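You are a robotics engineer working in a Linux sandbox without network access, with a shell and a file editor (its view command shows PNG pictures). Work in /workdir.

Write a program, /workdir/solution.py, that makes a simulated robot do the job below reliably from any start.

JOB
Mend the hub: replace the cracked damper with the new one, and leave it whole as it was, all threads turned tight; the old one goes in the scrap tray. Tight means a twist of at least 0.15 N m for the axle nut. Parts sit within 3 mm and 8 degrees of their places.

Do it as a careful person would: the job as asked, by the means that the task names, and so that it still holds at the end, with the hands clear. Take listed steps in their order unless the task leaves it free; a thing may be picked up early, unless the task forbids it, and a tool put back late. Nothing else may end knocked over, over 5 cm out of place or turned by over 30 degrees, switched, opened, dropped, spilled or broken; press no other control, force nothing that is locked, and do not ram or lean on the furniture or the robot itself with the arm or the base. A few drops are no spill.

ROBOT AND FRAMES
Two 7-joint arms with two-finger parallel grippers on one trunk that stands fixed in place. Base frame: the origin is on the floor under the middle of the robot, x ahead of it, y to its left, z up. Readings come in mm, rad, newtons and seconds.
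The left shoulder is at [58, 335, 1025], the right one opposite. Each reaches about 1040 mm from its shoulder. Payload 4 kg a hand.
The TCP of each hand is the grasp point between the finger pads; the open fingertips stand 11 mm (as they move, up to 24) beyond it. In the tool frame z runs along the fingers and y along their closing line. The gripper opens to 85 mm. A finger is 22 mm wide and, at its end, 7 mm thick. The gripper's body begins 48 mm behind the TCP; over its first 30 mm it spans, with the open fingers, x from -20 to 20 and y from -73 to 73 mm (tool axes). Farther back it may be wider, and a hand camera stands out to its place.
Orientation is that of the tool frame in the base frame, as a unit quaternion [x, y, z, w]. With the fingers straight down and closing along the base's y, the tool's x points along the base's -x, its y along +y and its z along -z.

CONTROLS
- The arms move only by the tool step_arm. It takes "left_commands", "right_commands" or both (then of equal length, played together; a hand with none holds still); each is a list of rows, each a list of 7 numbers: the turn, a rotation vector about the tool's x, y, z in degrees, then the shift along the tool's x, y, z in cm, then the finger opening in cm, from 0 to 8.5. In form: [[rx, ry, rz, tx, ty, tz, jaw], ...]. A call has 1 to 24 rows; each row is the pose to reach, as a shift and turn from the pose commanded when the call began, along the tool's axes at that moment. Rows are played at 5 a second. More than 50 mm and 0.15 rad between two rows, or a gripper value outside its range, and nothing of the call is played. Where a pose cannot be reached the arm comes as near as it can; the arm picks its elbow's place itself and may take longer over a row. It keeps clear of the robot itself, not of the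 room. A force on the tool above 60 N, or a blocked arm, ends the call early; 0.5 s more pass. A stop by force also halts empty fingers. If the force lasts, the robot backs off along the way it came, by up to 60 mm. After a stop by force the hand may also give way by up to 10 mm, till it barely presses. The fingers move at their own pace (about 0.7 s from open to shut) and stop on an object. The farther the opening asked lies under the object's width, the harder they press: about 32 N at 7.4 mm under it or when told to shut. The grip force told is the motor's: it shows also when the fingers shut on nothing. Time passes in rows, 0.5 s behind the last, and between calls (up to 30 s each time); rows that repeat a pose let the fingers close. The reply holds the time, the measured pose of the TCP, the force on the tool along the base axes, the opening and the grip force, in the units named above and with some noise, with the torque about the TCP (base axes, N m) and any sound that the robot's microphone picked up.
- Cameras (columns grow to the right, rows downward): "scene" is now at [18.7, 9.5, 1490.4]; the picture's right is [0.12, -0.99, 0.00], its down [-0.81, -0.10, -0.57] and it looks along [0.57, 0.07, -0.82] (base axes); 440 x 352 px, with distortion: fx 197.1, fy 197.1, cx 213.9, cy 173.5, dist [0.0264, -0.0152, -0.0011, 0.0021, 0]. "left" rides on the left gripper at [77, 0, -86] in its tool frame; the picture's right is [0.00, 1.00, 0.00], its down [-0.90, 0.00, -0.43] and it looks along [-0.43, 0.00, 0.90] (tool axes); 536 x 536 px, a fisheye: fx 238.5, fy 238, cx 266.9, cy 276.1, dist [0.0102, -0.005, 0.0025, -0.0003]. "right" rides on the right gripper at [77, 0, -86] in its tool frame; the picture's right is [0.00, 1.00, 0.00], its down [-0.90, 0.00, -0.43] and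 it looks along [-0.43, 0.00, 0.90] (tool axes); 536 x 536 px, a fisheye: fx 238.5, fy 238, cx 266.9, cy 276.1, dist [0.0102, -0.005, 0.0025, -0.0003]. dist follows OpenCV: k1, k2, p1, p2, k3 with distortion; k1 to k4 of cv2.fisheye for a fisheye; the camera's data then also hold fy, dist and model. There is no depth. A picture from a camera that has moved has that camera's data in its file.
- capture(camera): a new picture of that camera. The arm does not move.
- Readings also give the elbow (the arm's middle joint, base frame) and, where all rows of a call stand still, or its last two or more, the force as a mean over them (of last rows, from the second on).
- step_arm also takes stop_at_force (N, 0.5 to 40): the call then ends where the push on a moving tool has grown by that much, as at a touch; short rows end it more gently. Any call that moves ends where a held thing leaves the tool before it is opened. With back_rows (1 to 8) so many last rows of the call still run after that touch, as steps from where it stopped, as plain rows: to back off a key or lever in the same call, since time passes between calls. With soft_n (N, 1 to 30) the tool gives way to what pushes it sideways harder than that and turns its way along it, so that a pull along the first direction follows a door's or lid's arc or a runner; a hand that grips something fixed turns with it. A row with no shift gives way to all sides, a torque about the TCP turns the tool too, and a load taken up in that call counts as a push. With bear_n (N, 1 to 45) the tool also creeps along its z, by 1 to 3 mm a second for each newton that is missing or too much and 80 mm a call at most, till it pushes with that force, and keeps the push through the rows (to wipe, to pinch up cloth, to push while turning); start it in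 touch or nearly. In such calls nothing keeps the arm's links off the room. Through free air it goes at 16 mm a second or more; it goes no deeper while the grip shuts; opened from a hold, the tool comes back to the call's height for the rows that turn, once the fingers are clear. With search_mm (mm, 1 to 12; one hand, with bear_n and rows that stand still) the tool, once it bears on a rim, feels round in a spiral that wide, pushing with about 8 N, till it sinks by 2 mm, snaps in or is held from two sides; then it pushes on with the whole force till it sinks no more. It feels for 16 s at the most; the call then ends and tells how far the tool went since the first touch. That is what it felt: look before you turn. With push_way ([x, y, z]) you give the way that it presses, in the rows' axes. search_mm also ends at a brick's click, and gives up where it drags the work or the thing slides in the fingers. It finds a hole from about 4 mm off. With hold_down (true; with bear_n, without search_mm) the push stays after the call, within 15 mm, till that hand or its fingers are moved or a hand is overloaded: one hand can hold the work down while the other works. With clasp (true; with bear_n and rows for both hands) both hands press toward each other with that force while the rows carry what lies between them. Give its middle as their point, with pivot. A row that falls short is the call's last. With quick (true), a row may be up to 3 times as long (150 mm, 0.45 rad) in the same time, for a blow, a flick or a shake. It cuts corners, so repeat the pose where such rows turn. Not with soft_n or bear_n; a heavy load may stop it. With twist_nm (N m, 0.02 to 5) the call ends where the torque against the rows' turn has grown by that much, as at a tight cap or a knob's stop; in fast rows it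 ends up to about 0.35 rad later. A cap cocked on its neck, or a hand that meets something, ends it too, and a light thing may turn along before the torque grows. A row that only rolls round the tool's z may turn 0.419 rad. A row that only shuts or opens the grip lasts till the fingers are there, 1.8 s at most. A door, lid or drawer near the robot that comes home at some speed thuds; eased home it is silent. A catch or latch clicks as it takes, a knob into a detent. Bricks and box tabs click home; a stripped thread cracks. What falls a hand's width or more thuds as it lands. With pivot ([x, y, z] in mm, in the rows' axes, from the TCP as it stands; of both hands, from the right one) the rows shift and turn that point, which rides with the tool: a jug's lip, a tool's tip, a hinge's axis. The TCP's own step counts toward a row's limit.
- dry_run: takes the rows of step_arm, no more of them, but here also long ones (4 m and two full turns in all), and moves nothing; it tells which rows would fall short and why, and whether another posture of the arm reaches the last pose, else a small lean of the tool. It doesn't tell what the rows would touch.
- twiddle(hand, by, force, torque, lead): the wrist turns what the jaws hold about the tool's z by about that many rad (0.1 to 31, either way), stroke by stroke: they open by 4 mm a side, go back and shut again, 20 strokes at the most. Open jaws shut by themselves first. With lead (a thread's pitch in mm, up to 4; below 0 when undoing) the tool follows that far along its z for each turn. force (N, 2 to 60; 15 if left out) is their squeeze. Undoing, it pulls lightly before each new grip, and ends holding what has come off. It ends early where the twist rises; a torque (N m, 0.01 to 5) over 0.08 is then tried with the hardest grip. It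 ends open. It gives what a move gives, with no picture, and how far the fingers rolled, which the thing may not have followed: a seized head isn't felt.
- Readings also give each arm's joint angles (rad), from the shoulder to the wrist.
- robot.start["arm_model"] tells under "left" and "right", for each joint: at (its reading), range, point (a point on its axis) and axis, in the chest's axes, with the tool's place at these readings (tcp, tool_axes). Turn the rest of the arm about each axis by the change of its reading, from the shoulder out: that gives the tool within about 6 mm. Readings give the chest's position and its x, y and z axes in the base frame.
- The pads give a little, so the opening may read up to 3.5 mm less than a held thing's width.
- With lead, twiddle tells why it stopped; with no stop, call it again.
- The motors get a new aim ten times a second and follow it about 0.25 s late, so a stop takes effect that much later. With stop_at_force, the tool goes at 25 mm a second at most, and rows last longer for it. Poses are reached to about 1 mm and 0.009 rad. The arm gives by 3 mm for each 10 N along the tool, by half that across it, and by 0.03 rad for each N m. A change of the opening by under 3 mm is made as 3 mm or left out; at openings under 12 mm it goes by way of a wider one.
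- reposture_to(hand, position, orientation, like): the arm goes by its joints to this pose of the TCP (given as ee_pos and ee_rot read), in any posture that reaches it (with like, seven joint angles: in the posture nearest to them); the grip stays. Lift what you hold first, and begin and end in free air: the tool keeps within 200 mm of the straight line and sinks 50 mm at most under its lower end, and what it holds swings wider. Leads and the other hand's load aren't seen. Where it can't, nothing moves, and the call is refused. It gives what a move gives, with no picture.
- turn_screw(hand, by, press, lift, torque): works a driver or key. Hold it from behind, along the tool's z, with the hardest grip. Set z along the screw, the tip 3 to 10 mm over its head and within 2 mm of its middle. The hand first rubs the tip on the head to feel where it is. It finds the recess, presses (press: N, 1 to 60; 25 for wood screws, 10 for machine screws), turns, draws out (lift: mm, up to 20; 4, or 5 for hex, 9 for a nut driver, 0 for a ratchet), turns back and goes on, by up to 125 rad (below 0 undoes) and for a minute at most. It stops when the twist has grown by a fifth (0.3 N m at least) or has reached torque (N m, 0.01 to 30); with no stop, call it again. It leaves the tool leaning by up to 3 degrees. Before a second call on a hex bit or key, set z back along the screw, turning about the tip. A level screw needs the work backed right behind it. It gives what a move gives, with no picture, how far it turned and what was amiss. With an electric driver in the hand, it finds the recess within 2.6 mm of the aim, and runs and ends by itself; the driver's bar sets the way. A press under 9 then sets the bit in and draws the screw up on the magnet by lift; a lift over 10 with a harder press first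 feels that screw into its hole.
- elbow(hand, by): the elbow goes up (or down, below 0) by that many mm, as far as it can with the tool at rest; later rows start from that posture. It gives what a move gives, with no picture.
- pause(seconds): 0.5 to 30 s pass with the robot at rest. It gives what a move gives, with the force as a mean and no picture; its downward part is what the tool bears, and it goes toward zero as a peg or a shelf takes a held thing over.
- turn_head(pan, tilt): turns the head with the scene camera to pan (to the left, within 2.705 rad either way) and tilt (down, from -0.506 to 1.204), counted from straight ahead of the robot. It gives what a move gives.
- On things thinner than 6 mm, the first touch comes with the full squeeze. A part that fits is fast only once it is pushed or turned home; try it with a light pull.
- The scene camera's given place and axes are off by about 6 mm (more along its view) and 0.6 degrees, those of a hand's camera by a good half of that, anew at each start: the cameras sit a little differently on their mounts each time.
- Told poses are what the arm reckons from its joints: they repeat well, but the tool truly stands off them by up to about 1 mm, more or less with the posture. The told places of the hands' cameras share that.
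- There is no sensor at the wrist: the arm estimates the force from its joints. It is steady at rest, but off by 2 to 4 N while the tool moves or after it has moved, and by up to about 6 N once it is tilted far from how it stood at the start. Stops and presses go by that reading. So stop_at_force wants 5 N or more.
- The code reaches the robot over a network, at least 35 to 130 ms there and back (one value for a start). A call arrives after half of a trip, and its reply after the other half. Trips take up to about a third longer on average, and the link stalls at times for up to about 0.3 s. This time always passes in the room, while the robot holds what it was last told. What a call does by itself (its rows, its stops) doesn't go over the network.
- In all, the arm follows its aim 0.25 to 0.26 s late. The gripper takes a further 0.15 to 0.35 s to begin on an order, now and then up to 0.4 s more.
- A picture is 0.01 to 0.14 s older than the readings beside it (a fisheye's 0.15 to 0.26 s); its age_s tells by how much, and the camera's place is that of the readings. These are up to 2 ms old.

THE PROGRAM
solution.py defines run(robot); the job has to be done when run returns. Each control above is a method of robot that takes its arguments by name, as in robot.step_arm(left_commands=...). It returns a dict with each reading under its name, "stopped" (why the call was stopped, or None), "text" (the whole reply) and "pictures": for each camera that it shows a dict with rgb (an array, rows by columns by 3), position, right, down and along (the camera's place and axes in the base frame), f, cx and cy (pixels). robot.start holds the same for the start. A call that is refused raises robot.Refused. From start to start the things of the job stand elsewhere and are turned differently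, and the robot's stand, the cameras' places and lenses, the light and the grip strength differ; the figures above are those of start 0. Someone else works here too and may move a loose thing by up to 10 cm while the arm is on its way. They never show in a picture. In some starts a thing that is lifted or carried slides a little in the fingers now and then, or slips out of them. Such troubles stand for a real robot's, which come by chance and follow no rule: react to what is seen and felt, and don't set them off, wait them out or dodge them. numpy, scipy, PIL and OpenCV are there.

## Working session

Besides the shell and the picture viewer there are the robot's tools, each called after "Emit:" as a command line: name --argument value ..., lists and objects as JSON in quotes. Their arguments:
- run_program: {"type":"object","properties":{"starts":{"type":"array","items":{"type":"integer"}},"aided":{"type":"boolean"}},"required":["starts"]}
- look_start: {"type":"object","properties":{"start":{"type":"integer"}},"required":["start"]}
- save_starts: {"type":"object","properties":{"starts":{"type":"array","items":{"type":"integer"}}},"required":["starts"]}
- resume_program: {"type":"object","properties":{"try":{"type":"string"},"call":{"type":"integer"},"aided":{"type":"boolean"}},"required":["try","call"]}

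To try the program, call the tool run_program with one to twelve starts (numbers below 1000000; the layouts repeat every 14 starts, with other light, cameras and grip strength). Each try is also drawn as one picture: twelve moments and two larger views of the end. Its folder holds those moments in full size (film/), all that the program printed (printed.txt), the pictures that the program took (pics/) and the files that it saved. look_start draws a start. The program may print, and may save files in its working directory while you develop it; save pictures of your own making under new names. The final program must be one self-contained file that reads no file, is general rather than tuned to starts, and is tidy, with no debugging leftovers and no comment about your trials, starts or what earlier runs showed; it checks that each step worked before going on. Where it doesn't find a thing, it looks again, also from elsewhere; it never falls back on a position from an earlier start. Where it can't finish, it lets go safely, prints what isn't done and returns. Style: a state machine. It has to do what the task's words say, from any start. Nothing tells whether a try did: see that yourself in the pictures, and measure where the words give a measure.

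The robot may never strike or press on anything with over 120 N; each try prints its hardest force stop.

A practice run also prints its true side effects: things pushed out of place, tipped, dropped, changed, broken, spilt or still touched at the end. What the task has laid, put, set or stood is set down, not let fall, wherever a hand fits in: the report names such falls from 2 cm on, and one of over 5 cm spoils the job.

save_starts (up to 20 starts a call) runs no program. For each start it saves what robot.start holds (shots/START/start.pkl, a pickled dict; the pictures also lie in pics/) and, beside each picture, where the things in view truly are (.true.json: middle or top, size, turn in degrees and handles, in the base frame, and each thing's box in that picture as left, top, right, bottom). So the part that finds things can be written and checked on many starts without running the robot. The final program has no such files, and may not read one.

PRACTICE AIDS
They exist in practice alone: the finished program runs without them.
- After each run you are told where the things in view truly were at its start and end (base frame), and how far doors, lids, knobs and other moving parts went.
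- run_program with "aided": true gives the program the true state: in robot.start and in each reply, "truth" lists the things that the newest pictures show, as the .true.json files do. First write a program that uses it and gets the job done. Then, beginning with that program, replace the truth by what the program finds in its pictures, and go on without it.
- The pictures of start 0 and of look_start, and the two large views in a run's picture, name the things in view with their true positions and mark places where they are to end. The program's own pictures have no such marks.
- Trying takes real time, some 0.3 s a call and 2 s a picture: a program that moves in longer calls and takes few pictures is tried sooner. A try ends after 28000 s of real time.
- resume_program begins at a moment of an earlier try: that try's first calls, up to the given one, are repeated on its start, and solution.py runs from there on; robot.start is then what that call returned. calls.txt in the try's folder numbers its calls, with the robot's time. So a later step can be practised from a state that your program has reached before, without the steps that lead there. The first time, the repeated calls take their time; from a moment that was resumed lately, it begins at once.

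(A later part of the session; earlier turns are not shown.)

```bash
cd /workdir; cat dev/p2_vision.py
```

```text
# ---------------------------------------------------------------- pictures

class View:
    """A picture with its camera's model. `mount` corrects the camera's told place and axes."""

    def __init__(self, picture, mount=np.zeros(6), clear=0.05):
        self.picture = picture
        self.clear = clear      # rays that dip more than this toward the fingers are blocked
        self.told = np.column_stack([picture["right"], picture["down"], picture["along"]])
        self.remount(mount)
        self.rgb = picture["rgb"].astype(np.float32)
        soft = cv2.GaussianBlur(self.rgb, (0, 0), 0.7)
        self.slope_x = cv2.Sobel(soft, -1, 1, 0, scale=1 / 8)
        self.slope_y = cv2.Sobel(soft, -1, 0, 1, scale=1 / 8)

    def remount(self, mount):
        self.eye = np.asarray(self.picture["position"]) + self.told @ mount[:3]
        self.axes = self.told @ Rotation.from_rotvec(mount[3:]).as_matrix()

    def project(self, points):
        c, d = self.picture, self.picture["dist"]
        x, y, z = np.moveaxis((points - self.eye) @ self.axes, -1, 0)
        if c["model"] == "fisheye":
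            r = np.hypot(x, y) + 1e-9
            theta = np.arctan2(r, z)
            q = theta * theta
            k = theta * (1 + q * (d[0] + q * (d[1] + q * (d[2] + q * d[3])))) / r
            x, y = k * x, k * y
        else:
            x, y = x / np.maximum(z, 1), y / np.maximum(z, 1)
            q = np.minimum(x * x + y * y, 2.5)
            k = 1 + q * (d[0] + q * (d[1] + q * d[4]))
            x, y = (x * k + 2 * d[2] * x * y + d[3] * (q + 2 * x * x),
                    y * k + d[2] * (q + 2 * y * y) + 2 * d[3] * x * y)
        return np.stack([c["cx"] + c["f"] * x, c["cy"] + c["fy"] * y], -1)

    def sample(self, image, points):
        pixels = self.project(points).astype(np.float32)
        if pixels.ndim == 2:
            return cv2.remap(image, pixels[None], None, cv2.INTER_LINEAR)[0]
        return cv2.remap(image, pixels, None, cv2.INTER_LINEAR)

    def colours(self, points):
        """Brightness, redness and yellowness at these points, as logarithms."""
        red, green, blue = np.moveaxis(np.log(self.sample(self.rgb, points) + 8), -1, 0)
        return np.stack([green, red - green, green - blue], -1)

    def sharpness(self, points):
        x, y = self.sample(self.slope_x, points), self.sample(self.slope_y, points)
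        return np.sqrt((x * x + y * y).mean(-1))

    def covers(self, points):
        """Which points lie in a hand camera's field, clear of the hand and its load."""
        local = (points - self.eye) @ self.axes
        ahead = local[..., 2]
        return (ahead > 0.5 * np.linalg.norm(local, axis=-1)) & (local[..., 1] < self.clear * ahead)

    def edge_score(self, points, tangents, shifts):
        """For each shift, how well the picture's edges follow the shifted outline (0 to 1)."""
        along = self.project(points + 0.2 * tangents) - self.project(points)
        along = (along / (np.linalg.norm(along, axis=1, keepdims=True) + 1e-9)).astype(np.float32)
        pixels = self.project(shifts[:, None] + points).astype(np.float32)
        across = (cv2.remap(self.slope_x, pixels, None, cv2.INTER_LINEAR) * along[:, 1:]
                  - cv2.remap(self.slope_y, pixels, None, cv2.INTER_LINEAR) * along[:, :1])
        strength = np.sqrt((across * across).mean(-1))
        return (strength / (strength + 12.0)).mean(1)


def best_shift(score, span, axes=np.eye(3), steps=(1.0, 0.2)):
    """The shift within +-span along the axes that scores best, and its score."""
    shift, span = np.zeros(3), np.array(span, float)
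    for step in steps:
        counts = np.ceil(span / step)
        shifts = shift + grid(*(np.arange(-n, n + 1) * step for n in counts)) @ axes.T
        scores = score(shifts)
        shift, span = shifts[scores.argmax()], np.minimum(span, step)
    return shift, float(scores.max())


def fit_part(view, part, foot, span, axes=np.eye(3)):
    """Where an upright part's foot is, searched round `foot`, and how well it fits."""
    points, tangents = outline(part, foot, view.eye)
    shift, score = best_shift(lambda s: view.edge_score(points, tangents, s), span, axes)
    return foot + shift, score


def colour_of(view, part, foot, white):
    """Name the colour of a part's top; `white` is the colour of the mat."""
    radius = (part.body[-1][0] + max(part.rings)) / 2
    light, red, _ = np.median(view.colours(circle(foot + part.height * UP, radius)[0]), 0) - white
    if red > 0.6:
        return "red"
    if red > 0.24 and light > -1.2:
        return "brown"
    return "dark" if light < -0.45 else "steel"


def hub_candidates(views):
    """Places where the pictures show a golden disc with a red cap, the best first."""
    step = 5
    xs, ys = np.arange(100, 950, step), np.arange(-1000, 1000, step)
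    plane = grid(xs, ys, [BENCH_GUESS + PLATE_TOP]).reshape(len(xs), len(ys), 3)
    reach = np.hypot(*np.meshgrid(*[np.arange(-20, 21) * step] * 2))

    def mean_over(image, inner, outer):
        mask = ((reach >= inner) & (reach < outer)).astype(np.float32)
        return cv2.filter2D(image.astype(np.float32), -1, mask / mask.sum())

    total = 0.0
    for view in views:
        _, red, yellow = np.moveaxis(view.colours(plane), -1, 0)
        gold = np.clip((yellow - 0.15) / 0.15, 0, 1) * np.clip((0.8 - yellow) / 0.2, 0, 1) * (red < 0.35)
        _, red, yellow = np.moveaxis(view.colours(plane + 25 * UP), -1, 0)
        cap = mean_over(np.clip((red - yellow - 0.15) / 0.25, 0, 1), 0, 25)
        disc = mean_over(gold, 35, 68) - mean_over(gold, 80, 100)
        total = total + np.maximum(disc, 0) * (0.3 + np.minimum(4 * cap, 1))
    total = cv2.GaussianBlur(total, (0, 0), 1)
    found = []
    for _ in range(2):
        i, j = np.unravel_index(total.argmax(), total.shape)
        if total[i, j] > 0.6:
            found.append(plane[i, j])
        cv2.circle(total, (int(j), int(i)), 16, 0, -1)
    return found


def hole_centres(centre, yaw, axes=np.eye(3)):
    return centre + HOLE_RING * heading(HOLE_ANGLES + yaw) @ axes.T


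def fit_sprocket(view, centre, span, yaws, facing=None):
    """Middle of the sprocket's upper face, its yaw and the score, from its ring of holes.

    With `facing`, only the half of the holes on that side counts."""
    def attempt(middle, yaw, reach, steps):
        holes = hole_centres(middle, yaw)
        if facing is not None:
            holes = holes[np.argsort((holes - middle) @ heading(facing))[4:]]
        rims = [circle(hole, HOLE_RADIUS, 16) for hole in holes]
        points, tangents = (np.vstack(e) for e in zip(*rims))
        shift, score = best_shift(lambda s: view.edge_score(points, tangents, s), reach, steps=steps)
        return score, yaw, middle + shift

    _, yaw, centre = max((attempt(centre, y, span, (2.0,)) for y in yaws), key=lambda a: a[0])
    for turns, reach, step in ((np.arange(-2, 2.1, 1), 2.0, 0.7), (np.arange(-0.6, 0.7, 0.3), 0.6, 0.2)):
        reach = reach * (np.array(span) > 0)
        score, yaw, centre = max((attempt(centre, yaw + t, reach, (step,)) for t in turns), key=lambda a: a[0])
    return centre, yaw, score


def bolt_yaw(view, centre, yaw):
    """The holes repeat each 45 degrees; choose the yaw that has the grey bolts on its diagonals."""
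    def yellowness(y):
        heads = centre + 4 * UP + POCKET_RING * heading(y + 45.0 + 90.0 * np.arange(4))
        return np.sort([np.median(view.colours(circle(h, 2.5, 8)[0])[:, 2]) for h in heads])[:3].mean()
    return min((yaw, yaw + 45.0), key=yellowness)


def sight_holes(view, centre, yaw):
    """Pixels of those of the fitted carrier's holes that show clearly: (view, index, pixel)."""
    stack = ((23, 0, 28), (13, 28, 60))
    sightings = []
    for index, hole in enumerate(hole_centres(centre, yaw)):
        points, tangents = circle(hole, HOLE_RADIUS)
        if hidden(points, view.eye, stack, centre).mean() < 0.1:
            shift, score = best_shift(lambda s: view.edge_score(points, tangents, s), (2, 2, 0), steps=(0.5, 0.1))
            if score > 0.3:
                sightings.append((view, index, view.project(hole + shift)))
    return sightings


def calibrate(sightings, centre, yaw, height_doubt):
    """Solve for the camera's mount and the sprocket's pose together."""
    views = {view for view, _, _ in sightings}

    def misfit(x):
        for view in views:
            view.remount(x[:6])
        holes = hole_centres(x[6:9], x[9])
        errors = [(view.project(holes[i]) - pixel) / 0.4 for view, i, pixel in sightings]
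        return np.concatenate(errors + [x[:3] / 6.0, x[3:6] / 0.006, [(x[8] - centre[2]) / height_doubt]])

    x = least_squares(misfit, np.r_[np.zeros(6), centre, yaw], loss="soft_l1", x_scale="jac").x
    return x[:6], x[6:9], x[9], 0.4 * float(np.median(np.abs(misfit(x))))


def rectangle(centre, yaw, half):
    """Points along the sides of a level rectangle, leaving out its round corners."""
    share = np.linspace(-0.8, 0.8, 12)
    ends = grid([-half[0], half[0]], share * half[1])
    sides = grid(share * half[0], [-half[1], half[1]])
    tangents = np.repeat(heading(np.array([yaw + 90.0, yaw])), len(ends), axis=0)
    return centre + np.vstack([ends, sides]) @ frame(yaw).T, tangents
```

```bash
cd /workdir; cat dev/p3_arm.py dev/p4_bench.py
```

```text
# ---------------------------------------------------------------- one arm

def pointing_down(yaw):
    return np.column_stack([-heading(yaw), heading(yaw + 90.0), -UP])


class Arm:
    """Moves one hand to poses in the base frame, and keeps count of the pose commanded."""

    def __init__(self, robot, hand):
        self.robot, self.hand = robot, hand
        self.reading = robot.start
        self.mount = np.zeros(6)
        model = robot.start["arm_model"][hand]
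        joints = np.array(model["point"])
        self.shoulder = np.array(robot.start["chest position"]) + joints[1]
        self.home = self.shoulder + 300.0 * heading(10.0 * np.sign(self.shoulder[1])) + 125.0 * UP
        self.length = np.linalg.norm(joints[3] - joints[1]) + np.linalg.norm(joints[5] - joints[3]) - 6.0
        self.tool_length = np.linalg.norm(model["tcp"] - joints[5])
        self.shoulder_sense = np.sign(np.dot(model["axis"][0], UP))
        self.wrist_sense = np.sign(np.dot(model["axis"][6], UP))
        self.jaw = min(self.width, 85.0)
        self.resync()

    def read(self, name):
        return np.array(self.reading[f"{self.hand}_{name}"], float)

    @property
    def position(self):
        return self.read("ee_pos")

    @property
    def axes(self):
        return Rotation.from_quat(self.read("ee_rot")).as_matrix()

    @property
    def width(self):
        return float(self.read("gripper_width"))

    @property
    def yaw(self):
        return bearing(self.aim_axes[:, 1]) - 90.0

    def resync(self):
        self.aim, self.aim_axes, self.doubt = self.position, self.axes, 1.0

    def refine_aim(self):
        """In free air the readings scatter round the commanded pose; average them into it."""
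        if np.linalg.norm(self.position - self.aim) > 4.0:
            self.resync()
            return
        gain = self.doubt / (self.doubt + 1)
        self.doubt = self.doubt * (1 - gain) + 0.01
        turn = Rotation.from_matrix(self.aim_axes.T @ self.axes).as_rotvec()
        self.aim = self.aim + gain * (self.position - self.aim)
        self.aim_axes = self.aim_axes @ Rotation.from_rotvec(gain * turn).as_matrix()

    def reach_at(self, z):
        """How far out from the shoulder the hand gets at this height, fingers down."""
        return np.sqrt(max(self.length ** 2 - (z + self.tool_length - self.shoulder[2]) ** 2, 0.0))

    def ceiling_at(self, point):
        """How high the hand gets above this point, fingers down."""
        rise = np.sqrt(max(self.length ** 2 - level_distance(point, self.shoulder) ** 2, 0.0))
        return self.shoulder[2] + rise - self.tool_length

    def reaches(self, point):
        return level_distance(point, self.shoulder) <= self.reach_at(point[2])

    def within_reach(self, point):
        out = at_height(point - self.shoulder, 0.0)
        return point - out * max(0.0, 1 - self.reach_at(point[2]) / np.linalg.norm(out))

    def wrist_angle(self, point, yaw):
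        """About where the last joint would stand at that pose, if it turned there directly."""
        swing = wrap(bearing(point - self.shoulder) - bearing(self.aim - self.shoulder))
        return np.degrees(self.read("joint angles")[6]) + self.wrist_sense * (wrap(yaw - self.yaw) - swing)

    def easiest(self, point, yaws):
        return min(yaws, key=lambda yaw: abs(wrap(self.wrist_angle(point, yaw))))

    def yaw_for_wrist(self, point, angle=0.0):
        return self.yaw + self.wrist_sense * (angle - self.wrist_angle(point, self.yaw))

    def call(self, control, **arguments):
        try:
            self.reading = getattr(self.robot, control)(**arguments)
        except self.robot.Refused as refusal:
            raise Trouble(f"{control} was refused: {refusal}") from refusal
        return self.reading["stopped"] or ""

    def play(self, poses, **options):
        """Go through (point, axes) poses; the answer says why it stopped early, if it did."""
        for first in range(0, len(poses), 24):
            batch = poses[first:first + 24]
            rows = [[*Rotation.from_matrix(self.aim_axes.T @ axes).as_rotvec(degrees=True).tolist(),
                     *(self.aim_axes.T @ (point - self.aim) / 10).tolist(), self.jaw / 10]
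                    for point, axes in batch]
            stop = self.call("step_arm", **{f"{self.hand}_commands": rows}, **options)
            self.aim, self.aim_axes = batch[-1]
            if "out of reach" in self.reading["text"]:
                self.resync()
                raise Trouble(f"the {self.hand} arm fell short")
            if stop:
                return stop
        return ""

    def move(self, point=None, yaw=None, jaw=None, step=35.0):
        """A straight move through free air; the wrist turns the way that its range allows."""
        point = self.aim if point is None else point
        yaw = self.yaw if yaw is None else yaw
        self.jaw = self.jaw if jaw is None else jaw
        wrist = self.wrist_angle(point, yaw)
        turn = wrap(yaw - self.yaw)
        if abs(turn) > 1.0:
            turn += self.wrist_sense * (wrap(wrist) - wrist)
        count = int(np.ceil(max(1.0, np.linalg.norm(point - self.aim) / step, abs(turn) / 7.0)))
        poses = [(self.aim + share * (point - self.aim), pointing_down(self.yaw + share * turn))
                 for share in np.arange(1, count + 1) / count]
        stop = self.play(poses + poses[-1:])
        if stop:
            self.resync()
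            raise Trouble(stop)
        self.refine_aim()

    def take_posture(self, point):
        """Go to the point with the elbow up and the shoulder and wrist joints in mid-range."""
        out = bearing(point - self.shoulder)
        like = [self.shoulder_sense * np.radians(out), 0.1, 0.0, 1.5, 0.0, 1.55, 0.0]
        self.call("reposture_to", hand=self.hand, position=point.tolist(), like=like,
                  orientation=Rotation.from_matrix(pointing_down(out + 180.0)).as_quat().tolist())
        self.resync()

    def feel_down(self, z, step=1.5):
        """Sink toward height z until something bears the hand; the height it came to."""
        target, previous = at_height(self.aim, z), np.inf
        for _ in range(4):
            count = int(np.ceil(max(1.0, (self.aim[2] - z) / step)))
            poses = [(self.aim + share * (target - self.aim), self.aim_axes)
                     for share in np.arange(1, count + 1) / count]
            stop = self.play(poses + poses[-1:], stop_at_force=6.0)
            height = self.position[2]
            if not stop:
                break
            self.aim, self.doubt = at_height(target, height), max(self.doubt, 0.2)
            if "as much as was asked" not in stop:
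                self.resync()
                raise Trouble(stop)
            if previous - height < 0.6:
                break
            previous = height
        return self.position[2]

    def feel_for_hole(self, radius):
        """Press lightly and spiral until what is held sinks."""
        self.play([(self.aim, self.aim_axes)] * 2, bear_n=8.0, search_mm=radius)
        self.resync()
        return self.position[2]

    def set_jaws(self, opening):
        self.jaw = opening
        self.play([(self.aim, self.aim_axes)])

    def twiddle(self, sense, torque):
        """One round of turning the nut: why it stopped, and the turns that the fingers made."""
        stop = self.call("twiddle", hand=self.hand, by=31.0 * sense, force=25.0, torque=torque,
                         lead=THREAD_PITCH * sense)
        self.resync()
        self.jaw = 0.0 if self.read("grip_force") > 5.0 else self.width
        return stop, abs(float(self.reading.get("fingers rolled", 0.0))) / (2 * np.pi)

    def look(self, clear=0.05):
        return View(self.robot.capture(camera=self.hand)["pictures"][self.hand], self.mount, clear)


# ---------------------------------------------------------------- the bench

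class Bench:
    """What is known of the bench: the hub's place, the mat, the tray and the loose parts."""

    def __init__(self, origin, yaw):
        self.origin = origin    # on the axle's line, at the height of the bench top
        self.yaw = yaw          # along the hub's foot; toward the leaflet once the mat is measured
        self.low, self.high = np.full(2, -100.0), np.full(2, 100.0)
        self.tray = None        # (middle, yaw of its long side)
        self.spots = {}         # the foot of each part that stands on the bench

    def above(self, height):
        return self.origin + height * UP

    def hover_height(self, part):
        """From this height of the TCP a part goes straight down to the bench."""
        return self.origin[2] + PLATE_TOP + part.hang

    def local(self, points):
        return (points - self.origin) @ frame(self.yaw)

    def mat_points(self, step, margin=0.0):
        """A raster over the mat; the margin widens it on all sides but the leaflet's."""
        xs = np.arange(self.low[0] - margin, self.high[0], step)
        ys = np.arange(self.low[1] - margin, self.high[1] + margin, step)
        return (self.origin + grid(xs, ys) @ frame(self.yaw).T).reshape(len(xs), len(ys), 3)

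    def shows(self, view, points):
        hub = ((HUB_RADIUS + 10, 0, PLATE_TOP + 2), (25, PLATE_TOP, AXLE_TOP))
        return view.covers(points) & ~hidden(points, view.eye, hub, self.origin)

    def mat_colour(self, view):
        points = self.mat_points(8.0)
        seen = self.shows(view, points) & (self.clearance(points) > 5)
        return np.median(view.colours(points)[seen if seen.any() else ...].reshape(-1, 3), 0)

    def measure_mat(self, views):
        """Find the mat's four edges, and the side where the printed leaflet stands."""
        distances, across = np.arange(76.0, 330.0, 2.0), np.arange(-72.0, 73.0, 4.0)
        edges, busy = [], []
        for side in range(4):
            strip = self.origin + grid(distances, across) @ frame(self.yaw + 90.0 * side).T
            strip = strip.reshape(len(distances), len(across), 3)
            rises, sharpness = [], []
            for view in views:
                _, red, yellow = np.moveaxis(view.colours(strip), -1, 0)
                blocked = (yellow > 0.6) | ~self.shows(view, strip)
                blocked = cv2.dilate(blocked.astype(np.uint8), np.ones((9, 5), np.uint8)) > 0
                rises.append(np.ma.array(np.roll(red + yellow, -2, 0) - np.roll(red + yellow, 2, 0), mask=blocked))
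                sharpness.append(np.ma.array(view.sharpness(strip), mask=blocked))
            rises = np.ma.hstack(rises)
            rise = np.where(rises.count(1) >= 15, np.ma.median(rises, 1).filled(0), 0)[2:-2]
            if rise.max() < 0.09:
                raise Trouble("an edge of the mat does not show")
            first = int(np.argmax(rise >= 0.09))
            index = first + int(rise[first:first + 4].argmax()) + 2
            edges.append(distances[index])
            beyond = np.ma.hstack(sharpness)[index + 15:index + 55].compressed()
            busy.append(np.minimum(beyond, 8.0).mean() if beyond.size else 0.0)
        back = int(np.argmax(busy))
        edges = np.roll(edges, -back)
        self.yaw += 90.0 * back
        self.high, self.low = edges[:2], -edges[2:]

    def find_tray(self, views):
        """Place the tray by its yellow, then by its rim; False where it does not show."""
        step = 3.0
        plane = self.mat_points(step, margin=130.0) + TRAY_RIM / 2 * UP
        votes = sum((view.colours(plane)[..., 2] > 0.62) & self.shows(view, plane) for view in views)
        mask = cv2.morphologyEx((votes > 0).astype(np.uint8), cv2.MORPH_OPEN, np.ones((3, 3), np.uint8))
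        blobs = cv2.findContours(mask, cv2.RETR_EXTERNAL, cv2.CHAIN_APPROX_SIMPLE)[0]
        if not blobs:
            return False
        blob = cv2.convexHull(max(blobs, key=cv2.contourArea))
        if cv2.contourArea(blob) * step ** 2 < 2 * TRAY_HALF.prod():
            return False
        corners = plane[blob[:, 0, 1], blob[:, 0, 0], :2].astype(np.float32)
        middle, _, slant = cv2.minAreaRect(corners)
        middle = at_height(middle, self.origin[2] + TRAY_RIM)

        def attempt(yaw):
            points, tangents = rectangle(middle, yaw, TRAY_HALF)
            sights = [(view, self.shows(view, points)) for view in views]
            total = max(sum(seen.sum() for _, seen in sights), len(points))
            shift, score = best_shift(
                lambda s: sum((v.edge_score(points[seen], tangents[seen], s) * seen.sum() / total
                               for v, seen in sights if seen.any()), np.zeros(len(s))), (16, 16, 0), steps=(1.5,))
            return score, yaw, middle + shift

        score, yaw, middle = max((attempt(slant + quarter + turn) for quarter in (0, 90)
                                  for turn in np.arange(-15, 16, 3)), key=lambda a: a[0])
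        if score > 0.3:
            self.tray = (at_height(middle, self.origin[2]), yaw)
        return score > 0.3

    def search(self, part, views, near=None):
        """Look for an upright part all over the bench, or only near a spot: its foot, or None."""
        tiles = self.mat_points(40.0, margin=100.0).reshape(-1, 3) if near is None else [near]
        steps = np.arange(-20.0, 21.0, 2.0) if near is None else np.arange(-6.0, 7.0, 1.5)
        shifts = grid(steps, steps)
        found = []
        for tile in tiles:
            feet = tile + shifts
            free = self.clearance(feet, skip=part) > min(part.radius, 40.0) - 6.0
            sights = [(view, self.shows(view, feet + part.height * UP) & free) for view in views]
            sights = [(view, seen) for view, seen in sights if seen.any()]
            if sights:
                scores = sum(view.edge_score(*outline(part, tile, view.eye), shifts) * seen for view, seen in sights)
                scores = scores / (sum(seen for _, seen in sights) + 0.15)
                i = scores.argmax()
                found.append((scores[i], feet[i], [view for view, seen in sights if seen[i]]))
        for score, foot, witnesses in sorted(found, key=lambda f: -f[0])[:8]:
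            if score > FAINT_FIT and any(colour_of(v, part, foot, self.mat_colour(v)) == part.colour for v in witnesses):
                return foot
        return None

    def obstacles(self, points, skip=None):
        """For each thing on the bench: its level distance from the points, and its height."""
        yield level_distance(points, self.origin) - 24.0, AXLE_TOP
        yield level_distance(points, self.origin) - HUB_RADIUS, PLATE_TOP
        yield box_distance(points, self.origin, self.yaw, FOOT_HALF), 12.0
        if self.tray and skip != "tray":
            yield box_distance(points, *self.tray, TRAY_HALF + 1), TRAY_RIM
        for part, foot in self.spots.items():
            if part != skip:
                for radius, _, top in part.body:
                    yield level_distance(points, foot) - radius, top

    def clearance(self, points, skip=None):
        return np.min([distance for distance, _ in self.obstacles(points, skip)], 0)

    def leaflet_distance(self, points):
        local = self.local(points)
        return self.high[0] - 5.0 + LEAFLET_LEAN * local[..., 2] - local[..., 0]

    def hand_clearance(self, tcp, yaw, opening, skip):
        """The least gap between the open hand at this pose and anything on the bench."""
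        half = opening / 2
        shape = np.vstack([grid((-11, 0, 11), (-half - 9, -half, half, half + 9), (22,)),
                           grid((-11, 11), (-half - 14, half + 14), (-2,)),
                           grid((-14, 14), (-half - 32, half + 32), (-22,)),
                           grid((-20, 20), (-73, -35, 0, 35, 73), (-42,)),
                           grid((55, 78, 100), (-25, 0, 25), (-62,)),
                           grid((-50, 95), (-45, 45), (-150,))])
        points = tcp + shape @ pointing_down(yaw).T
        heights = points[:, 2] - self.origin[2]
        gaps = [np.where(heights < top + 6, distance, np.inf) for distance, top in self.obstacles(points, skip)]
        return float(np.min(gaps + [self.leaflet_distance(points)]))

    def free_spot(self, part, arm, keep_clear=()):
        """The roomiest place on the mat for a part, and the gap round it there."""
        points = self.mat_points(5.0).reshape(-1, 3)
        local = self.local(points)[:, :2]
        room = part.radius if part is CARRIER else part.opening / 2 + 10
        footing = 42.0 if part is CARRIER else part.radius + 8.0
        gap = np.minimum(self.clearance(points, skip=part), self.leaflet_distance(points + 15 * UP)) - room
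        for middle, radius in keep_clear:
            gap = np.minimum(gap, level_distance(points, middle) - radius - part.radius)
        inset = np.minimum(local - self.low, self.high - local).min(1) - footing
        spare = arm.reach_at(self.hover_height(part)) - level_distance(points, arm.shoulder)
        merit = np.minimum(gap, 25.0) + 0.15 * np.minimum(inset, 40.0) + 0.1 * np.minimum(spare, 50.0)
        merit = np.where((inset >= 0) & (spare >= 0), merit - 0.01 * level_distance(points, self.origin), -np.inf)
        best = merit.argmax()
        return points[best], gap[best] if np.isfinite(merit[best]) else -np.inf
```

```bash
cd /workdir; cat dev/p5_job.py
```

```text
# ---------------------------------------------------------------- the job

class Job:
    """The state machine. Each state is a method that returns the next one, or None at the end."""

    def __init__(self, robot):
        self.robot = robot
        self.arms = [Arm(robot, hand) for hand in ("left", "right")]
        self.bench = None
        self.pictures = list(robot.start["pictures"].values())
        self.place = {part: "hub" for part in STACK + (OLD,)} | {NEW: "lost"}
        self.part = None            # the part that the present state works on
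        self.pocket = None          # (middle, direction from the axle) of the cracked damper's pocket
        self.hub_yaw = None         # the hand's yaw for work on the axle
        self.carrier_yaw = None     # the carrier's yaw as it was found
        self.grip_yaw = {}          # the hand's yaw when it set each part down
        self.shunned = []           # spots where a part could not be set down
        self.nut_loose = self.nut_tight = self.finished = False
        self.troubles = self.head_turns = 0

    def run(self):
        state = self.find_hub
        for _ in range(MAX_STATES):
            try:
                state = state()
            except Trouble as trouble:
                print(f"{state.__name__}: {trouble}")
                self.troubles += 1
                state = self.recover if self.troubles <= MAX_TROUBLES else None
            if state is None:
                break
        self.leave()

    # -- helpers

    @property
    def held(self):
        return next((part for part, place in self.place.items() if place == "hand"), None)

    def travel_height(self):
        hang = self.held.hang if self.held else FINGER_REACH + 8.0
        return self.bench.origin[2] + AXLE_TOP + hang + 10.0

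    def rise(self):
        """Straight up, as far as the arm's reach allows, to where the hand clears the axle."""
        arm, z = self.arm, self.travel_height()
        for height in (min(z, arm.ceiling_at(arm.aim)), z):
            if arm.aim[2] < height - 1.0:
                arm.move(arm.within_reach(at_height(arm.aim, height)), step=12.0 if self.held else 30.0)

    def travel(self, point, yaw, jaw=None):
        """Up, across above everything on the bench, and down to the point."""
        arm = self.arm
        if not arm.reaches(point):
            raise Trouble("that place is out of reach")
        self.rise()
        over = arm.within_reach(at_height(point, max(point[2], self.travel_height())))
        arm.move(over, yaw, jaw, step=25.0 if self.held else 35.0)
        if np.linalg.norm(over - point) > 0.5:
            arm.move(point, step=20.0)

    def look_round(self):
        """Three pictures from above the axle, with the wrist turned between them."""
        arm, views = self.arm, []
        point = arm.within_reach(at_height(self.bench.origin, self.travel_height()))
        side = 1.0 if arm.wrist_angle(point, arm.yaw) > 0 else -1.0
        for wrist in (110.0 * side, 0.0, -110.0 * side):
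            self.travel(point, arm.yaw_for_wrist(point, wrist), None if self.held else 85.0)
            views.append(arm.look(clear=-0.47 if self.held is CARRIER else 0.05))
        return views

    def roomiest_yaw(self, tcp, yaws, opening, skip):
        """Of these yaws, the one that leaves the hand most room and suits the wrist."""
        def merit(yaw):
            strain = abs(wrap(self.arm.wrist_angle(tcp, yaw)))
            gap = self.bench.hand_clearance(tcp, yaw, opening, skip)
            return min(gap, 15.0) - 0.02 * strain - max(0.0, strain - 135.0)
        return max(yaws, key=merit)

    def seat_of(self, part):
        middle = self.pocket[0] if part in (OLD, NEW) else self.bench.origin
        return at_height(middle, self.bench.origin[2] + part.seat)

    def seat_yaw(self, part):
        """On a damper the jaws close along the ring, which keeps the hand off the axle."""
        if part in (OLD, NEW):
            inward = self.pocket[1] + 180.0
            easy = abs(wrap(self.arm.wrist_angle(self.pocket[0], inward))) < 125.0
            return inward if easy else self.pocket[1]
        return self.hub_yaw

    def grasp(self, part, foot):
        """From above the part: sink round it, shut the jaws and lift it."""
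        arm = self.arm
        tcp = foot + part.hang * UP
        arm.move(at_height(tcp, min(arm.aim[2], foot[2] + part.height + FINGER_REACH + 5.0)), step=20.0)
        if arm.feel_down(tcp[2], step=2.5) > tcp[2] + 2.5:
            raise Trouble(f"the fingers came down on something at the {part.name}")
        arm.set_jaws(0.0)
        if abs(arm.width - part.width) > 3.5:
            arm.set_jaws(part.opening)
            raise Trouble(f"the jaws did not shut on the {part.name}")
        self.lift(part)

    def lift(self, part):
        self.place[part] = "hand"
        self.bench.spots.pop(part, None)
        self.arm.move(self.arm.aim + 20.0 * UP, step=5.0)
        self.rise()
        if abs(self.arm.width - part.width) > 3.5:
            raise Trouble(f"the {part.name} did not come along")

    def see_held(self, view):
        """The held part's offset from under the TCP, and for the carrier its yaw."""
        arm, part = self.arm, self.held
        foot = arm.position - part.hang * UP
        if part is CARRIER:
            yaws = arm.yaw + np.arange(-21.0, 22.0, 3.0)
            plate, yaw, score = fit_sprocket(view, foot + CARRIER_PLATE * UP, (8, 8, 6), yaws, facing=arm.yaw + 180.0)
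            seen = plate - CARRIER_PLATE * UP
        else:
            yaw = arm.yaw
            seen, score = fit_part(view, part, foot, (10, 1, 0), frame(arm.yaw))
        print(f"  held {part.name}: {np.round((seen - foot) @ frame(arm.yaw), 1)} yaw {wrap(yaw - arm.yaw):.1f} score {score:.2f}")
        if score < FAINT_FIT:
            raise Trouble(f"the {part.name} does not show in the fingers")
        return seen - foot, yaw

    def see_standing(self, part, foot, span):
        """Look closely at a part that should stand near `foot`: where it is and its yaw, or None."""
        view, yaw = self.arm.look(), None
        if part is CARRIER:
            plate, yaw, score = fit_sprocket(view, foot + CARRIER_PLATE * UP, span, np.arange(0.0, 45.0, 3.0))
            foot, yaw = plate - CARRIER_PLATE * UP, bolt_yaw(view, plate, yaw)
        else:
            foot, score = fit_part(view, part, foot, span)
        colour = colour_of(view, part, foot, self.bench.mat_colour(view))
        print(f"  see {part.name}: {np.round(foot, 1)} yaw {yaw} score {score:.2f} {colour}")
        return (foot, yaw) if score > CLEAR_FIT and colour == part.colour else None

    def let_go(self, part, place):
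        """Open the jaws and come up to where the camera shows the part."""
        self.arm.set_jaws(part.opening)
        self.place[part] = place
        z = self.arm.position[2] + LOOK_HEIGHT
        self.arm.move(self.arm.within_reach(at_height(self.arm.aim, z)), step=15.0)

    def stand_aside(self, arm):
        point = arm.home
        arm.move(point, arm.yaw_for_wrist(point, np.clip(arm.wrist_angle(arm.aim, arm.yaw), -130.0, 130.0)))

    # -- states: finding things

    def find_hub(self):
        for guess in hub_candidates([View(picture) for picture in self.pictures]):
            arm, other = sorted(self.arms, key=lambda a: level_distance(guess, a.shoulder))
            self.arm = arm
            self.stand_aside(other)
            arm.take_posture(arm.home)
            stand = guess - 80.0 * heading(bearing(guess - arm.shoulder))
            stand = arm.within_reach(at_height(stand, BENCH_GUESS + 330.0))
            arm.move(stand, arm.yaw_for_wrist(stand), jaw=85.0)
            self.overview = arm.look()
            for middle in hub_candidates([self.overview]):
                plate, yaw, score = fit_sprocket(self.overview, middle, (12, 12, 12), np.arange(0.0, 45.0, 3.0))
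                print(f"  hub {np.round(plate, 1)} {yaw:.1f} score {score:.2f}")
                if score > FAINT_FIT:
                    self.bench = Bench(plate - PLATE_TOP * UP, yaw)
                    return self.measure_hub
        return self.look_elsewhere

    def look_elsewhere(self):
        pans = (0.0, 0.8, -0.8)
        if self.head_turns == len(pans):
            return None
        for arm in self.arms:
            self.stand_aside(arm)
        self.robot.turn_head(pan=pans[self.head_turns], tilt=0.9)
        self.head_turns += 1
        self.pictures = [self.robot.capture(camera=name)["pictures"][name] for name in ("scene", "left", "right")]
        return self.find_hub

    def measure_hub(self):
        """Fix the hub's place and the camera's mount from all round, and the height by touch."""
        arm, bench = self.arm, self.bench
        views = self.look_round() + [self.overview]
        sightings = []
        for view in views:
            plate, yaw, _ = fit_sprocket(view, bench.above(PLATE_TOP), (14, 14, 8), [bench.yaw])
            sightings += sight_holes(view, plate, yaw)
        if len(sightings) < 16:
            raise Trouble("the sprocket's holes do not show well")
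        _, plate, yaw, _ = calibrate(sightings, bench.above(PLATE_TOP), bench.yaw, 20.0)
        self.hub_yaw = arm.easiest(plate, bolt_yaw(views[1], plate, yaw) + 90.0 * np.arange(4))
        self.carrier_yaw = self.hub_yaw

        top = plate[2] - PLATE_TOP + AXLE_TOP + FINGER_REACH
        arm.move(at_height(plate, top + 18.0), self.hub_yaw, jaw=0.0)
        touched = arm.feel_down(top - 20.0)
        arm.move(at_height(plate, touched + 18.0))
        if touched < top - 17.0:
            raise Trouble("the axle was not felt")
        arm.mount, plate, _, misfit = calibrate(sightings, plate + (touched - top) * UP, yaw, 0.05)
        print(f"  plate {np.round(plate, 1)} yaw {self.hub_yaw:.1f} mount {np.round(arm.mount, 4)} misfit {misfit:.2f} touch {touched - top:.1f} n {len(sightings)}")
        if misfit > 1.0:
            raise Trouble("the views of the hub disagree")
        self.bench = Bench(plate - PLATE_TOP * UP, self.hub_yaw)
        self.bench.measure_mat(views)
        print(f"  mat {self.bench.low} {self.bench.high} {wrap(self.bench.yaw):.1f}")
        self.measured = True
        self.take_stock(views)
        return self.choose

    def take_stock(self, views):
        """Bring the places of the tray and of the loose parts up to date."""
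        bench = self.bench
        bench.find_tray(views)
        for part, foot in list(bench.spots.items()):
            if bench.search(part, views, near=foot) is None and any(bench.shows(v, foot) for v in views):
                del bench.spots[part]
                self.place[part] = "lost"
        for part in (CARRIER, SHIELD, OLD, NEW, NUT, SPACER):
            if self.place[part] == "lost":
                foot = bench.search(part, views)
                if foot is not None:
                    bench.spots[part], self.place[part] = foot, "bench"
        print("  stock", bench.tray, {p.name: np.round(f).tolist() for p, f in bench.spots.items()})

    def survey(self):
        self.take_stock(self.look_round())
        missing = [part.name for part, place in self.place.items() if place == "lost"]
        if missing or self.bench.tray is None:
            raise Trouble(f"not found: {', '.join(missing) or 'scrap tray'}")
        return self.choose

    def find_cracked(self):
        """With the carrier off: which of the four dampers is the brown, cracked one."""
        arm, bench = self.arm, self.bench
        self.travel(at_height(bench.origin, self.travel_height()), self.hub_yaw, jaw=85.0)
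        view = arm.look()
        dampers = []
        for direction in self.carrier_yaw + 45.0 + 90.0 * np.arange(4):
            nominal = bench.above(OLD.seat) + POCKET_RING * heading(direction)
            top = replace(OLD, body=((OLD.radius, HUB_FACE - OLD.seat, OLD.height),))
            foot, score = fit_part(view, top, nominal, (3, 3, 0))
            red = np.median(view.colours(circle(foot + OLD.height * UP, 11.0)[0])[:, 1])
            dampers.append((red, wrap(bearing(foot - bench.origin) - direction), direction))
            print(f"  damper {np.round(foot - nominal, 1)} score {score:.2f} red {red:.2f} {colour_of(view, OLD, foot, bench.mat_colour(view))}")
        dampers.sort()
        if dampers[-1][0] - dampers[-2][0] < 0.08:
            self.hub_yaw = arm.easiest(bench.origin, (self.hub_yaw - 90.0, self.hub_yaw + 90.0))
            raise Trouble("no damper stands out as the cracked one")
        turn = float(np.median([d[1] for d in dampers]))
        self.carrier_yaw += turn
        direction = dampers[-1][2] + turn
        self.pocket = (bench.origin + POCKET_RING * heading(direction), direction)
        return self.choose

    # -- states: handling

    def choose(self):
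        """The next step, from where the parts are."""
        place, held = self.place, self.held
        if "lost" in place.values() or self.bench.tray is None:
            return self.survey
        if place[NEW] == "hub" and place[OLD] == "tray":
            self.part = next((part for part in STACK if place[part] != "hub"), None)
        else:
            self.part = next((part for part in STACK[::-1] if place[part] == "hub"), None)
            self.part = self.part or (NEW if place[OLD] == "tray" else OLD)
        if held and held is not self.part:
            self.part = held
            return self.park
        if held:
            return self.scrap if held is OLD else self.fit
        if self.part is None:
            return self.check if self.nut_tight else self.tighten
        if place[self.part] == "bench":
            return self.fetch
        if self.part is OLD and self.pocket is None:
            return self.find_cracked
        return self.undo_nut if self.part is NUT else self.take_off

    def undo_nut(self):
        arm = self.arm
        tcp = self.seat_of(NUT) + (NUT.hang - 0.5) * UP
        self.travel(tcp + 20.0 * UP, self.hub_yaw, NUT.opening)
        if arm.feel_down(tcp[2], step=2.5) > tcp[2] + 2.5:
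            raise Trouble("the fingers came down on something at the nut")
        turns = 0.0
        for attempt in range(6):
            stop, made = arm.twiddle(-1, 0.6 + 0.3 * attempt)
            turns += made
            print(f"  undo {turns:.2f} {stop} {np.round(arm.position, 1)}")
            if "come off" in stop:
                self.lift(NUT)
                return self.choose
            arm.move(at_height(tcp, tcp[2] + min(turns * THREAD_PITCH, THREAD_LENGTH)))
        raise Trouble("the nut does not come off")

    def take_off(self):
        part = self.part
        if part is CARRIER:
            self.take_stock(self.look_round())
        foot = self.seat_of(part)
        self.travel(at_height(foot, self.travel_height()), self.seat_yaw(part), part.opening)
        self.grasp(part, foot)
        return self.choose

    def park(self):
        """Set the held part down on a free spot of the mat."""
        arm, bench, part = self.arm, self.bench, self.part
        keep_clear = list(self.shunned)
        if part is not CARRIER and self.place[CARRIER] == "hub" and self.place[NEW] != "hub":
            keep_clear.append((bench.free_spot(CARRIER, arm, self.shunned)[0], CARRIER.radius))
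        spot, gap = bench.free_spot(part, arm, keep_clear)
        print(f"  park {part.name} at {np.round(spot)} local {np.round(bench.local(spot))} gap {gap:.0f}")
        if gap < 0.0:
            self.shunned = []
            raise Trouble(f"there is no room for the {part.name}")
        tcp = spot + part.hang * UP
        yaw = self.hub_yaw
        if part is not CARRIER:
            yaw = self.roomiest_yaw(tcp, yaw + np.arange(0.0, 360.0, 15.0), part.opening, part)
        self.travel(at_height(spot, bench.hover_height(part)), yaw)
        view = arm.look(clear=-0.06)
        offset, _ = self.see_held(view)
        if part is not CARRIER:
            ground = spot + grid(*[np.arange(-1.0, 1.01, 0.1) * (part.radius + 4.0)] * 2)
            ground = ground[view.covers(ground)]
            print(f"  bare {np.percentile(view.sharpness(ground), 98):.1f} of {len(ground)}")
            if np.percentile(view.sharpness(ground), 98) > 9.0:
                self.shunned.append((spot, 10.0))
                return self.survey
        arm.move(tcp + 35.0 * UP, step=20.0)
        arm.feel_down(tcp[2] + 9.0, step=4.0)
        rest = arm.feel_down(tcp[2] - 5.0) - tcp[2]
        print(f"  rest {rest:.1f}")
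        if rest > 9.0:
            self.shunned.append((spot, 10.0))
            self.rise()
            return self.survey
        self.grip_yaw[part] = arm.yaw
        self.let_go(part, "lost")
        seen = self.see_standing(part, at_height(spot + offset, spot[2]), (8, 8, 0))
        if seen is None:
            raise Trouble(f"the {part.name} does not stand where it was set down")
        bench.spots[part], self.place[part] = seen[0], "bench"
        return self.choose

    def fetch(self):
        """Look closely at a part on the bench and pick it up."""
        arm, bench, part = self.arm, self.bench, self.part
        foot = bench.spots[part]
        period = {CARRIER: 90.0, NUT: 60.0}.get(part, 15.0)
        yaws = self.grip_yaw.get(part, self.hub_yaw) + np.arange(0.0, 360.0, period)
        yaw = self.roomiest_yaw(foot + part.hang * UP, yaws[:1] if part is CARRIER else yaws, part.opening, part)
        self.travel(foot + (part.hang + LOOK_HEIGHT) * UP, yaw, part.opening)
        seen = self.see_standing(part, foot, (12, 12, 0))
        if seen is None:
            del bench.spots[part]
            self.place[part] = "lost"
            return self.choose
        bench.spots[part] = seen[0]
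        if level_distance(seen[0], foot) > 6.0:
            return self.fetch
        if part is CARRIER:
            arm.move(yaw=arm.yaw + wrap(seen[1] - arm.yaw, 90.0))
        self.grasp(part, seen[0])
        return self.choose

    def scrap(self):
        """Stand the cracked damper in the middle of the tray."""
        arm, bench = self.arm, self.bench
        middle, along = bench.tray
        tcp = middle + (TRAY_FLOOR + OLD.hang) * UP
        yaw = self.roomiest_yaw(tcp, along + 90.0 * np.arange(4), OLD.opening, None)
        self.travel(tcp + (LOOK_HEIGHT + 20.0) * UP, yaw)
        view = arm.look()
        offset, _ = self.see_held(view)
        if not bench.find_tray([view]):
            bench.tray = None
            return self.choose
        print("  tray", bench.tray)
        if level_distance(bench.tray[0], middle) > 8.0 or abs(wrap(bench.tray[1] - along, 180.0)) > 20.0:
            return self.scrap
        arm.move(tcp + 30.0 * UP, step=20.0)
        if arm.feel_down(tcp[2] - 5.0) > tcp[2] + 9.0:
            bench.tray = None
            raise Trouble("the cracked damper met something above the tray's floor")
        self.let_go(OLD, "tray")
        if self.see_standing(OLD, at_height(tcp + offset, tcp[2] - OLD.hang), (10, 10, 0)) is None:
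            self.place[OLD] = "lost"
        return self.choose

    def fit(self):
        """Lower the held part onto the axle, or into the pocket, till it is home."""
        arm, bench, part = self.arm, self.bench, self.part
        seat = self.seat_of(part) + (THREAD_LENGTH if part is NUT else 0.0) * UP
        mouth = bench.origin[2] + {NEW: HUB_FACE, CARRIER: AXLE_TOP - 14.0}.get(part, AXLE_TOP)
        self.travel(at_height(seat, self.travel_height()), self.seat_yaw(part))
        offset, yaw = self.see_held(arm.look())
        turn = wrap(self.carrier_yaw - yaw, 90.0) if part is CARRIER else 0.0
        tcp = seat + part.hang * UP - frame(turn) @ offset
        entry = mouth + tcp[2] - seat[2]
        arm.move(at_height(tcp, min(arm.aim[2], entry + 16.0)), arm.yaw + turn, step=20.0)
        z = arm.feel_down(entry - 6.0)
        print(f"  entry {z - entry:.1f}")
        if z > entry - 3.0:
            z = arm.feel_for_hole(5.0)
            print(f"  search {z - entry:.1f} {np.round(arm.position - tcp, 1)}")
        if z > tcp[2] + 22.0 and z < entry - 3.0:
            arm.feel_down(tcp[2] + 20.0, step=4.0)
        z = arm.feel_down(tcp[2] - 4.0)
        print(f"  home {z - tcp[2]:.1f} {arm.read('force')}")
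        if z > tcp[2] + 3.0:
            raise Trouble(f"the {part.name} stopped {z - tcp[2]:.0f} mm short of its seat")
        if part is NUT:
            self.place[NUT] = "hub"
            return self.choose
        self.let_go(part, "hub")
        seen = self.see_standing(part, seat, (0, 0, 8))
        return self.choose

    def tighten(self):
        arm = self.arm
        tcp = self.seat_of(NUT) + (NUT.hang - 0.5) * UP
        turns = 0.0
        for _ in range(6):
            stop, made = arm.twiddle(1, NUT_TORQUE)
            turns += made
            print(f"  tighten {turns:.2f} {stop} {np.round(arm.position, 1)}")
            if "torque" in stop:
                self.nut_tight = True
                return self.choose
            arm.move(at_height(tcp, tcp[2] + max(THREAD_LENGTH - turns * THREAD_PITCH, 0.0)))
        raise Trouble("the nut does not get tight")

    def check(self):
        self.let_go(NUT, "hub")
        self.see_standing(NUT, self.seat_of(NUT), (0, 0, 8))
        self.finished = True
        return None

    def recover(self):
        """After a trouble: get clear, and find out whether the hand still holds its part."""
        if not getattr(self, "measured", False):
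            return self.find_hub
        arm, part = self.arm, self.held
        if part and abs(arm.width - part.width) > 3.5:
            self.place[part] = "lost"
        self.rise()
        return self.choose

    def leave(self):
        if self.bench:
            self.rise()
            self.stand_aside(self.arm)
        print("The hub is mended." if self.finished else f"Not done: { {p.name: w for p, w in self.place.items()} }")


def run(robot):
    Job(robot).run()
```

```bash
cd /workdir; cat dev/vw.py dev/off.py dev/ed.py dev/sum.py dev/mv.py; ls runs; ls runs/017_* | head -50
```

```text
import numpy as np, cv2, pickle, sys
from PIL import Image
def project(c,P):
    P=np.asarray(P,float)-c['position']
    x=P@c['right'];y=P@c['down'];z=P@c['along']
    d=c['dist']
    if c['model']=='fisheye':
        r=np.hypot(x,y)+1e-9; t=np.arctan2(r,z); t2=t*t
        td=t*(1+t2*(d[0]+t2*(d[1]+t2*(d[2]+t2*d[3]))))
        return np.stack([c['cx']+c['f']*td*x/r,c['cy']+c['fy']*td*y/r],-1)
    x=x/z;y=y/z;r2=x*x+y*y;k=1+r2*(d[0]+r2*(d[1]+r2*d[4]))
    return np.stack([c['cx']+c['f']*(x*k+2*d[2]*x*y+d[3]*(r2+2*x*x)),c['cy']+c['fy']*(y*k+d[2]*(r2+2*y*y)+2*d[3]*x*y)],-1)
def ray(c,uv):
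    uv=np.asarray(uv,float);x=(uv[...,0]-c['cx'])/c['f'];y=(uv[...,1]-c['cy'])/c['fy'];td=np.hypot(x,y)+1e-9;t=td.copy();d=c['dist']
    for _ in range(8):
        t2=t*t;t=td/(1+t2*(d[0]+t2*(d[1]+t2*(d[2]+t2*d[3]))))
    return (np.sin(t)*x/td)[...,None]*c['right']+(np.sin(t)*y/td)[...,None]*c['down']+np.cos(t)[...,None]*c['along']
def load(f):
    r=pickle.load(open(f,'rb')); return list(r['pictures'].values())[0]
def warp(c,P):
    uv=project(c,P).astype(np.float32); return cv2.remap(c['rgb'],uv[...,0],uv[...,1],cv2.INTER_CUBIC)
def persp(c,target,half,n=600):
    a=np.asarray(target,float)-c['position'];a/=np.linalg.norm(a)
    r=-c['right']; r=r-a*(r@a); r/=np.linalg.norm(r); d=np.cross(a,r)
    g=np.linspace(-half,half,n);X,Y=np.meshgrid(g,g)
    return warp(c,np.asarray(target,float)+X[...,None]*r+Y[...,None]*d)
def ortho(c,ctr,half,n=600):
    g=np.linspace(half,-half,n);Y,X=np.meshgrid(g,g)
    return warp(c,np.stack([ctr[0]+X,ctr[1]+Y,ctr[2]+0*X],-1))
def mont(ims,k,f):
    ims=list(ims)
    while len(ims)%k: ims.append(ims[0]*0)
    Image.fromarray(np.vstack([np.hstack(ims[i:i+k]) for i in range(0,len(ims),k)])).save(f)
import sys,glob,pickle,re; sys.path.insert(0,'dev')
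from sol import *
import vw
def parse(d):
    t=open(d+'/printed.txt').read()
    m=re.search(r'plate \[(.*?)\] yaw (\S+) mount \[(.*?)\]',t,re.S)
    if not m: return None
    return np.array(m[1].split(),float),float(m[2]),np.array(m[3].split(),float)
def views(d,n=4):
    p=parse(d); fs=sorted(glob.glob(d+'/c*.pkl'))[:n]
    return p[0],p[1],[View(vw.load(f),p[2]) for f in fs]
DIRS=[d for d in sorted(glob.glob('runs/01[34]_*')) if parse(d)]
def sub(f,*pairs):
    p='/workdir/dev/'+f; s=open(p).read()
    for a,b in zip(pairs[::2],pairs[1::2]):
        assert s.count(a)==1,(f,s.count(a),a)
        s=s.replace(a,b)
    open(p,'w').write(s)
import sys,glob,re,ast
# summary of a batch: troubles, slides and the true poses just after each trouble
for d in sorted(glob.glob(f'/workdir/runs/{sys.argv[1]}_*'),key=lambda d:int(re.findall(r'\d+$',d)[0])):
    P=open(d+'/printed.txt').read().split('\n'); print('=====',d[14:],P[-3][:150],'|',P[-2])
    st=''
    for l in P:
        if l.startswith('['): st=l
        m=re.match(r'\s+(rest|home) (\S+)',l)
        if m and abs(float(m[2]))>1.3: print('  ',st,l[:40])
        elif re.match(r'\s+(search|!!)',l) and 'first touch' not in l or re.match(r'[a-z_]+: ',l): print('  ',st,l[:170])
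import sys,glob,re,ast,numpy as np
# things that moved between two captures while far from the hand
for d in sorted(glob.glob(f'/workdir/runs/{sys.argv[1]}_*'),key=lambda d:int(re.findall(r'\d+$',d)[0])):
    last={}; tcp=None; st=''; held=False
    for l in open(d+'/log.txt'):
        if l.startswith('=='): st=l[3:-1]; continue
        m=re.match(r'(\d+) capture (.*)',l)
        if not m:
            m=re.match(r'\d+ \w+ \w+ (\S+) (\[.*?\])',l)
            if m: t=m[1]; tcp=np.array(ast.literal_eval(m[2]))
            continue
        for n,c,y,ti in ast.literal_eval(m[2]):
            c=np.array(c)
            if c[2]>765 and 'carrier' not in n or c[2]>775: 
                if n!='damper': last.pop(n,None)
                continue
            if n in last and np.linalg.norm(c-last[n][0])>4: print(d[14:],'calls',last[n][2],m[1],st,n,last[n][0],last[n][1],'->',c,y,ti)
            last[n]=(c,y,m[1])
002_start1
003_start0
004_start0
005_start0
006_start0
007_start0
008_start0
009_start0
010_start0
011_start0
013_start0
014_start1
014_start11
014_start12
014_start13
014_start2
014_start3
014_start4
014_start5
014_start6
014_start7
014_start8
014_start9
015_start0
015_start1
015_start3
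015_start5
016_start0
016_start11
016_start4
017_start0
017_start1
017_start10
017_start11
017_start2
017_start3
017_start4
017_start5
017_start6
017_start7
017_start8
017_start9
runs/017_start0:
c004.pkl
c006.pkl
c008.pkl
c010.pkl
c027.pkl
c034.pkl
c044.pkl
c051.pkl
c061.pkl
c068.pkl
c071.pkl
c073.pkl
c075.pkl
c084.pkl
c091.pkl
c094.pkl
c103.pkl
c109.pkl
c113.pkl
c120.pkl
c127.pkl
c131.pkl
c134.pkl
c136.pkl
c138.pkl
c141.pkl
c144.pkl
c146.pkl
c148.pkl
c151.pkl
c154.pkl
c156.pkl
c158.pkl
c161.pkl
c164.pkl
c166.pkl
c168.pkl
c171.pkl
c179.pkl
c187.pkl
c191.pkl
c198.pkl
c206.pkl
c210.pkl
calls.txt
film
film.png
log.txt
pics
```

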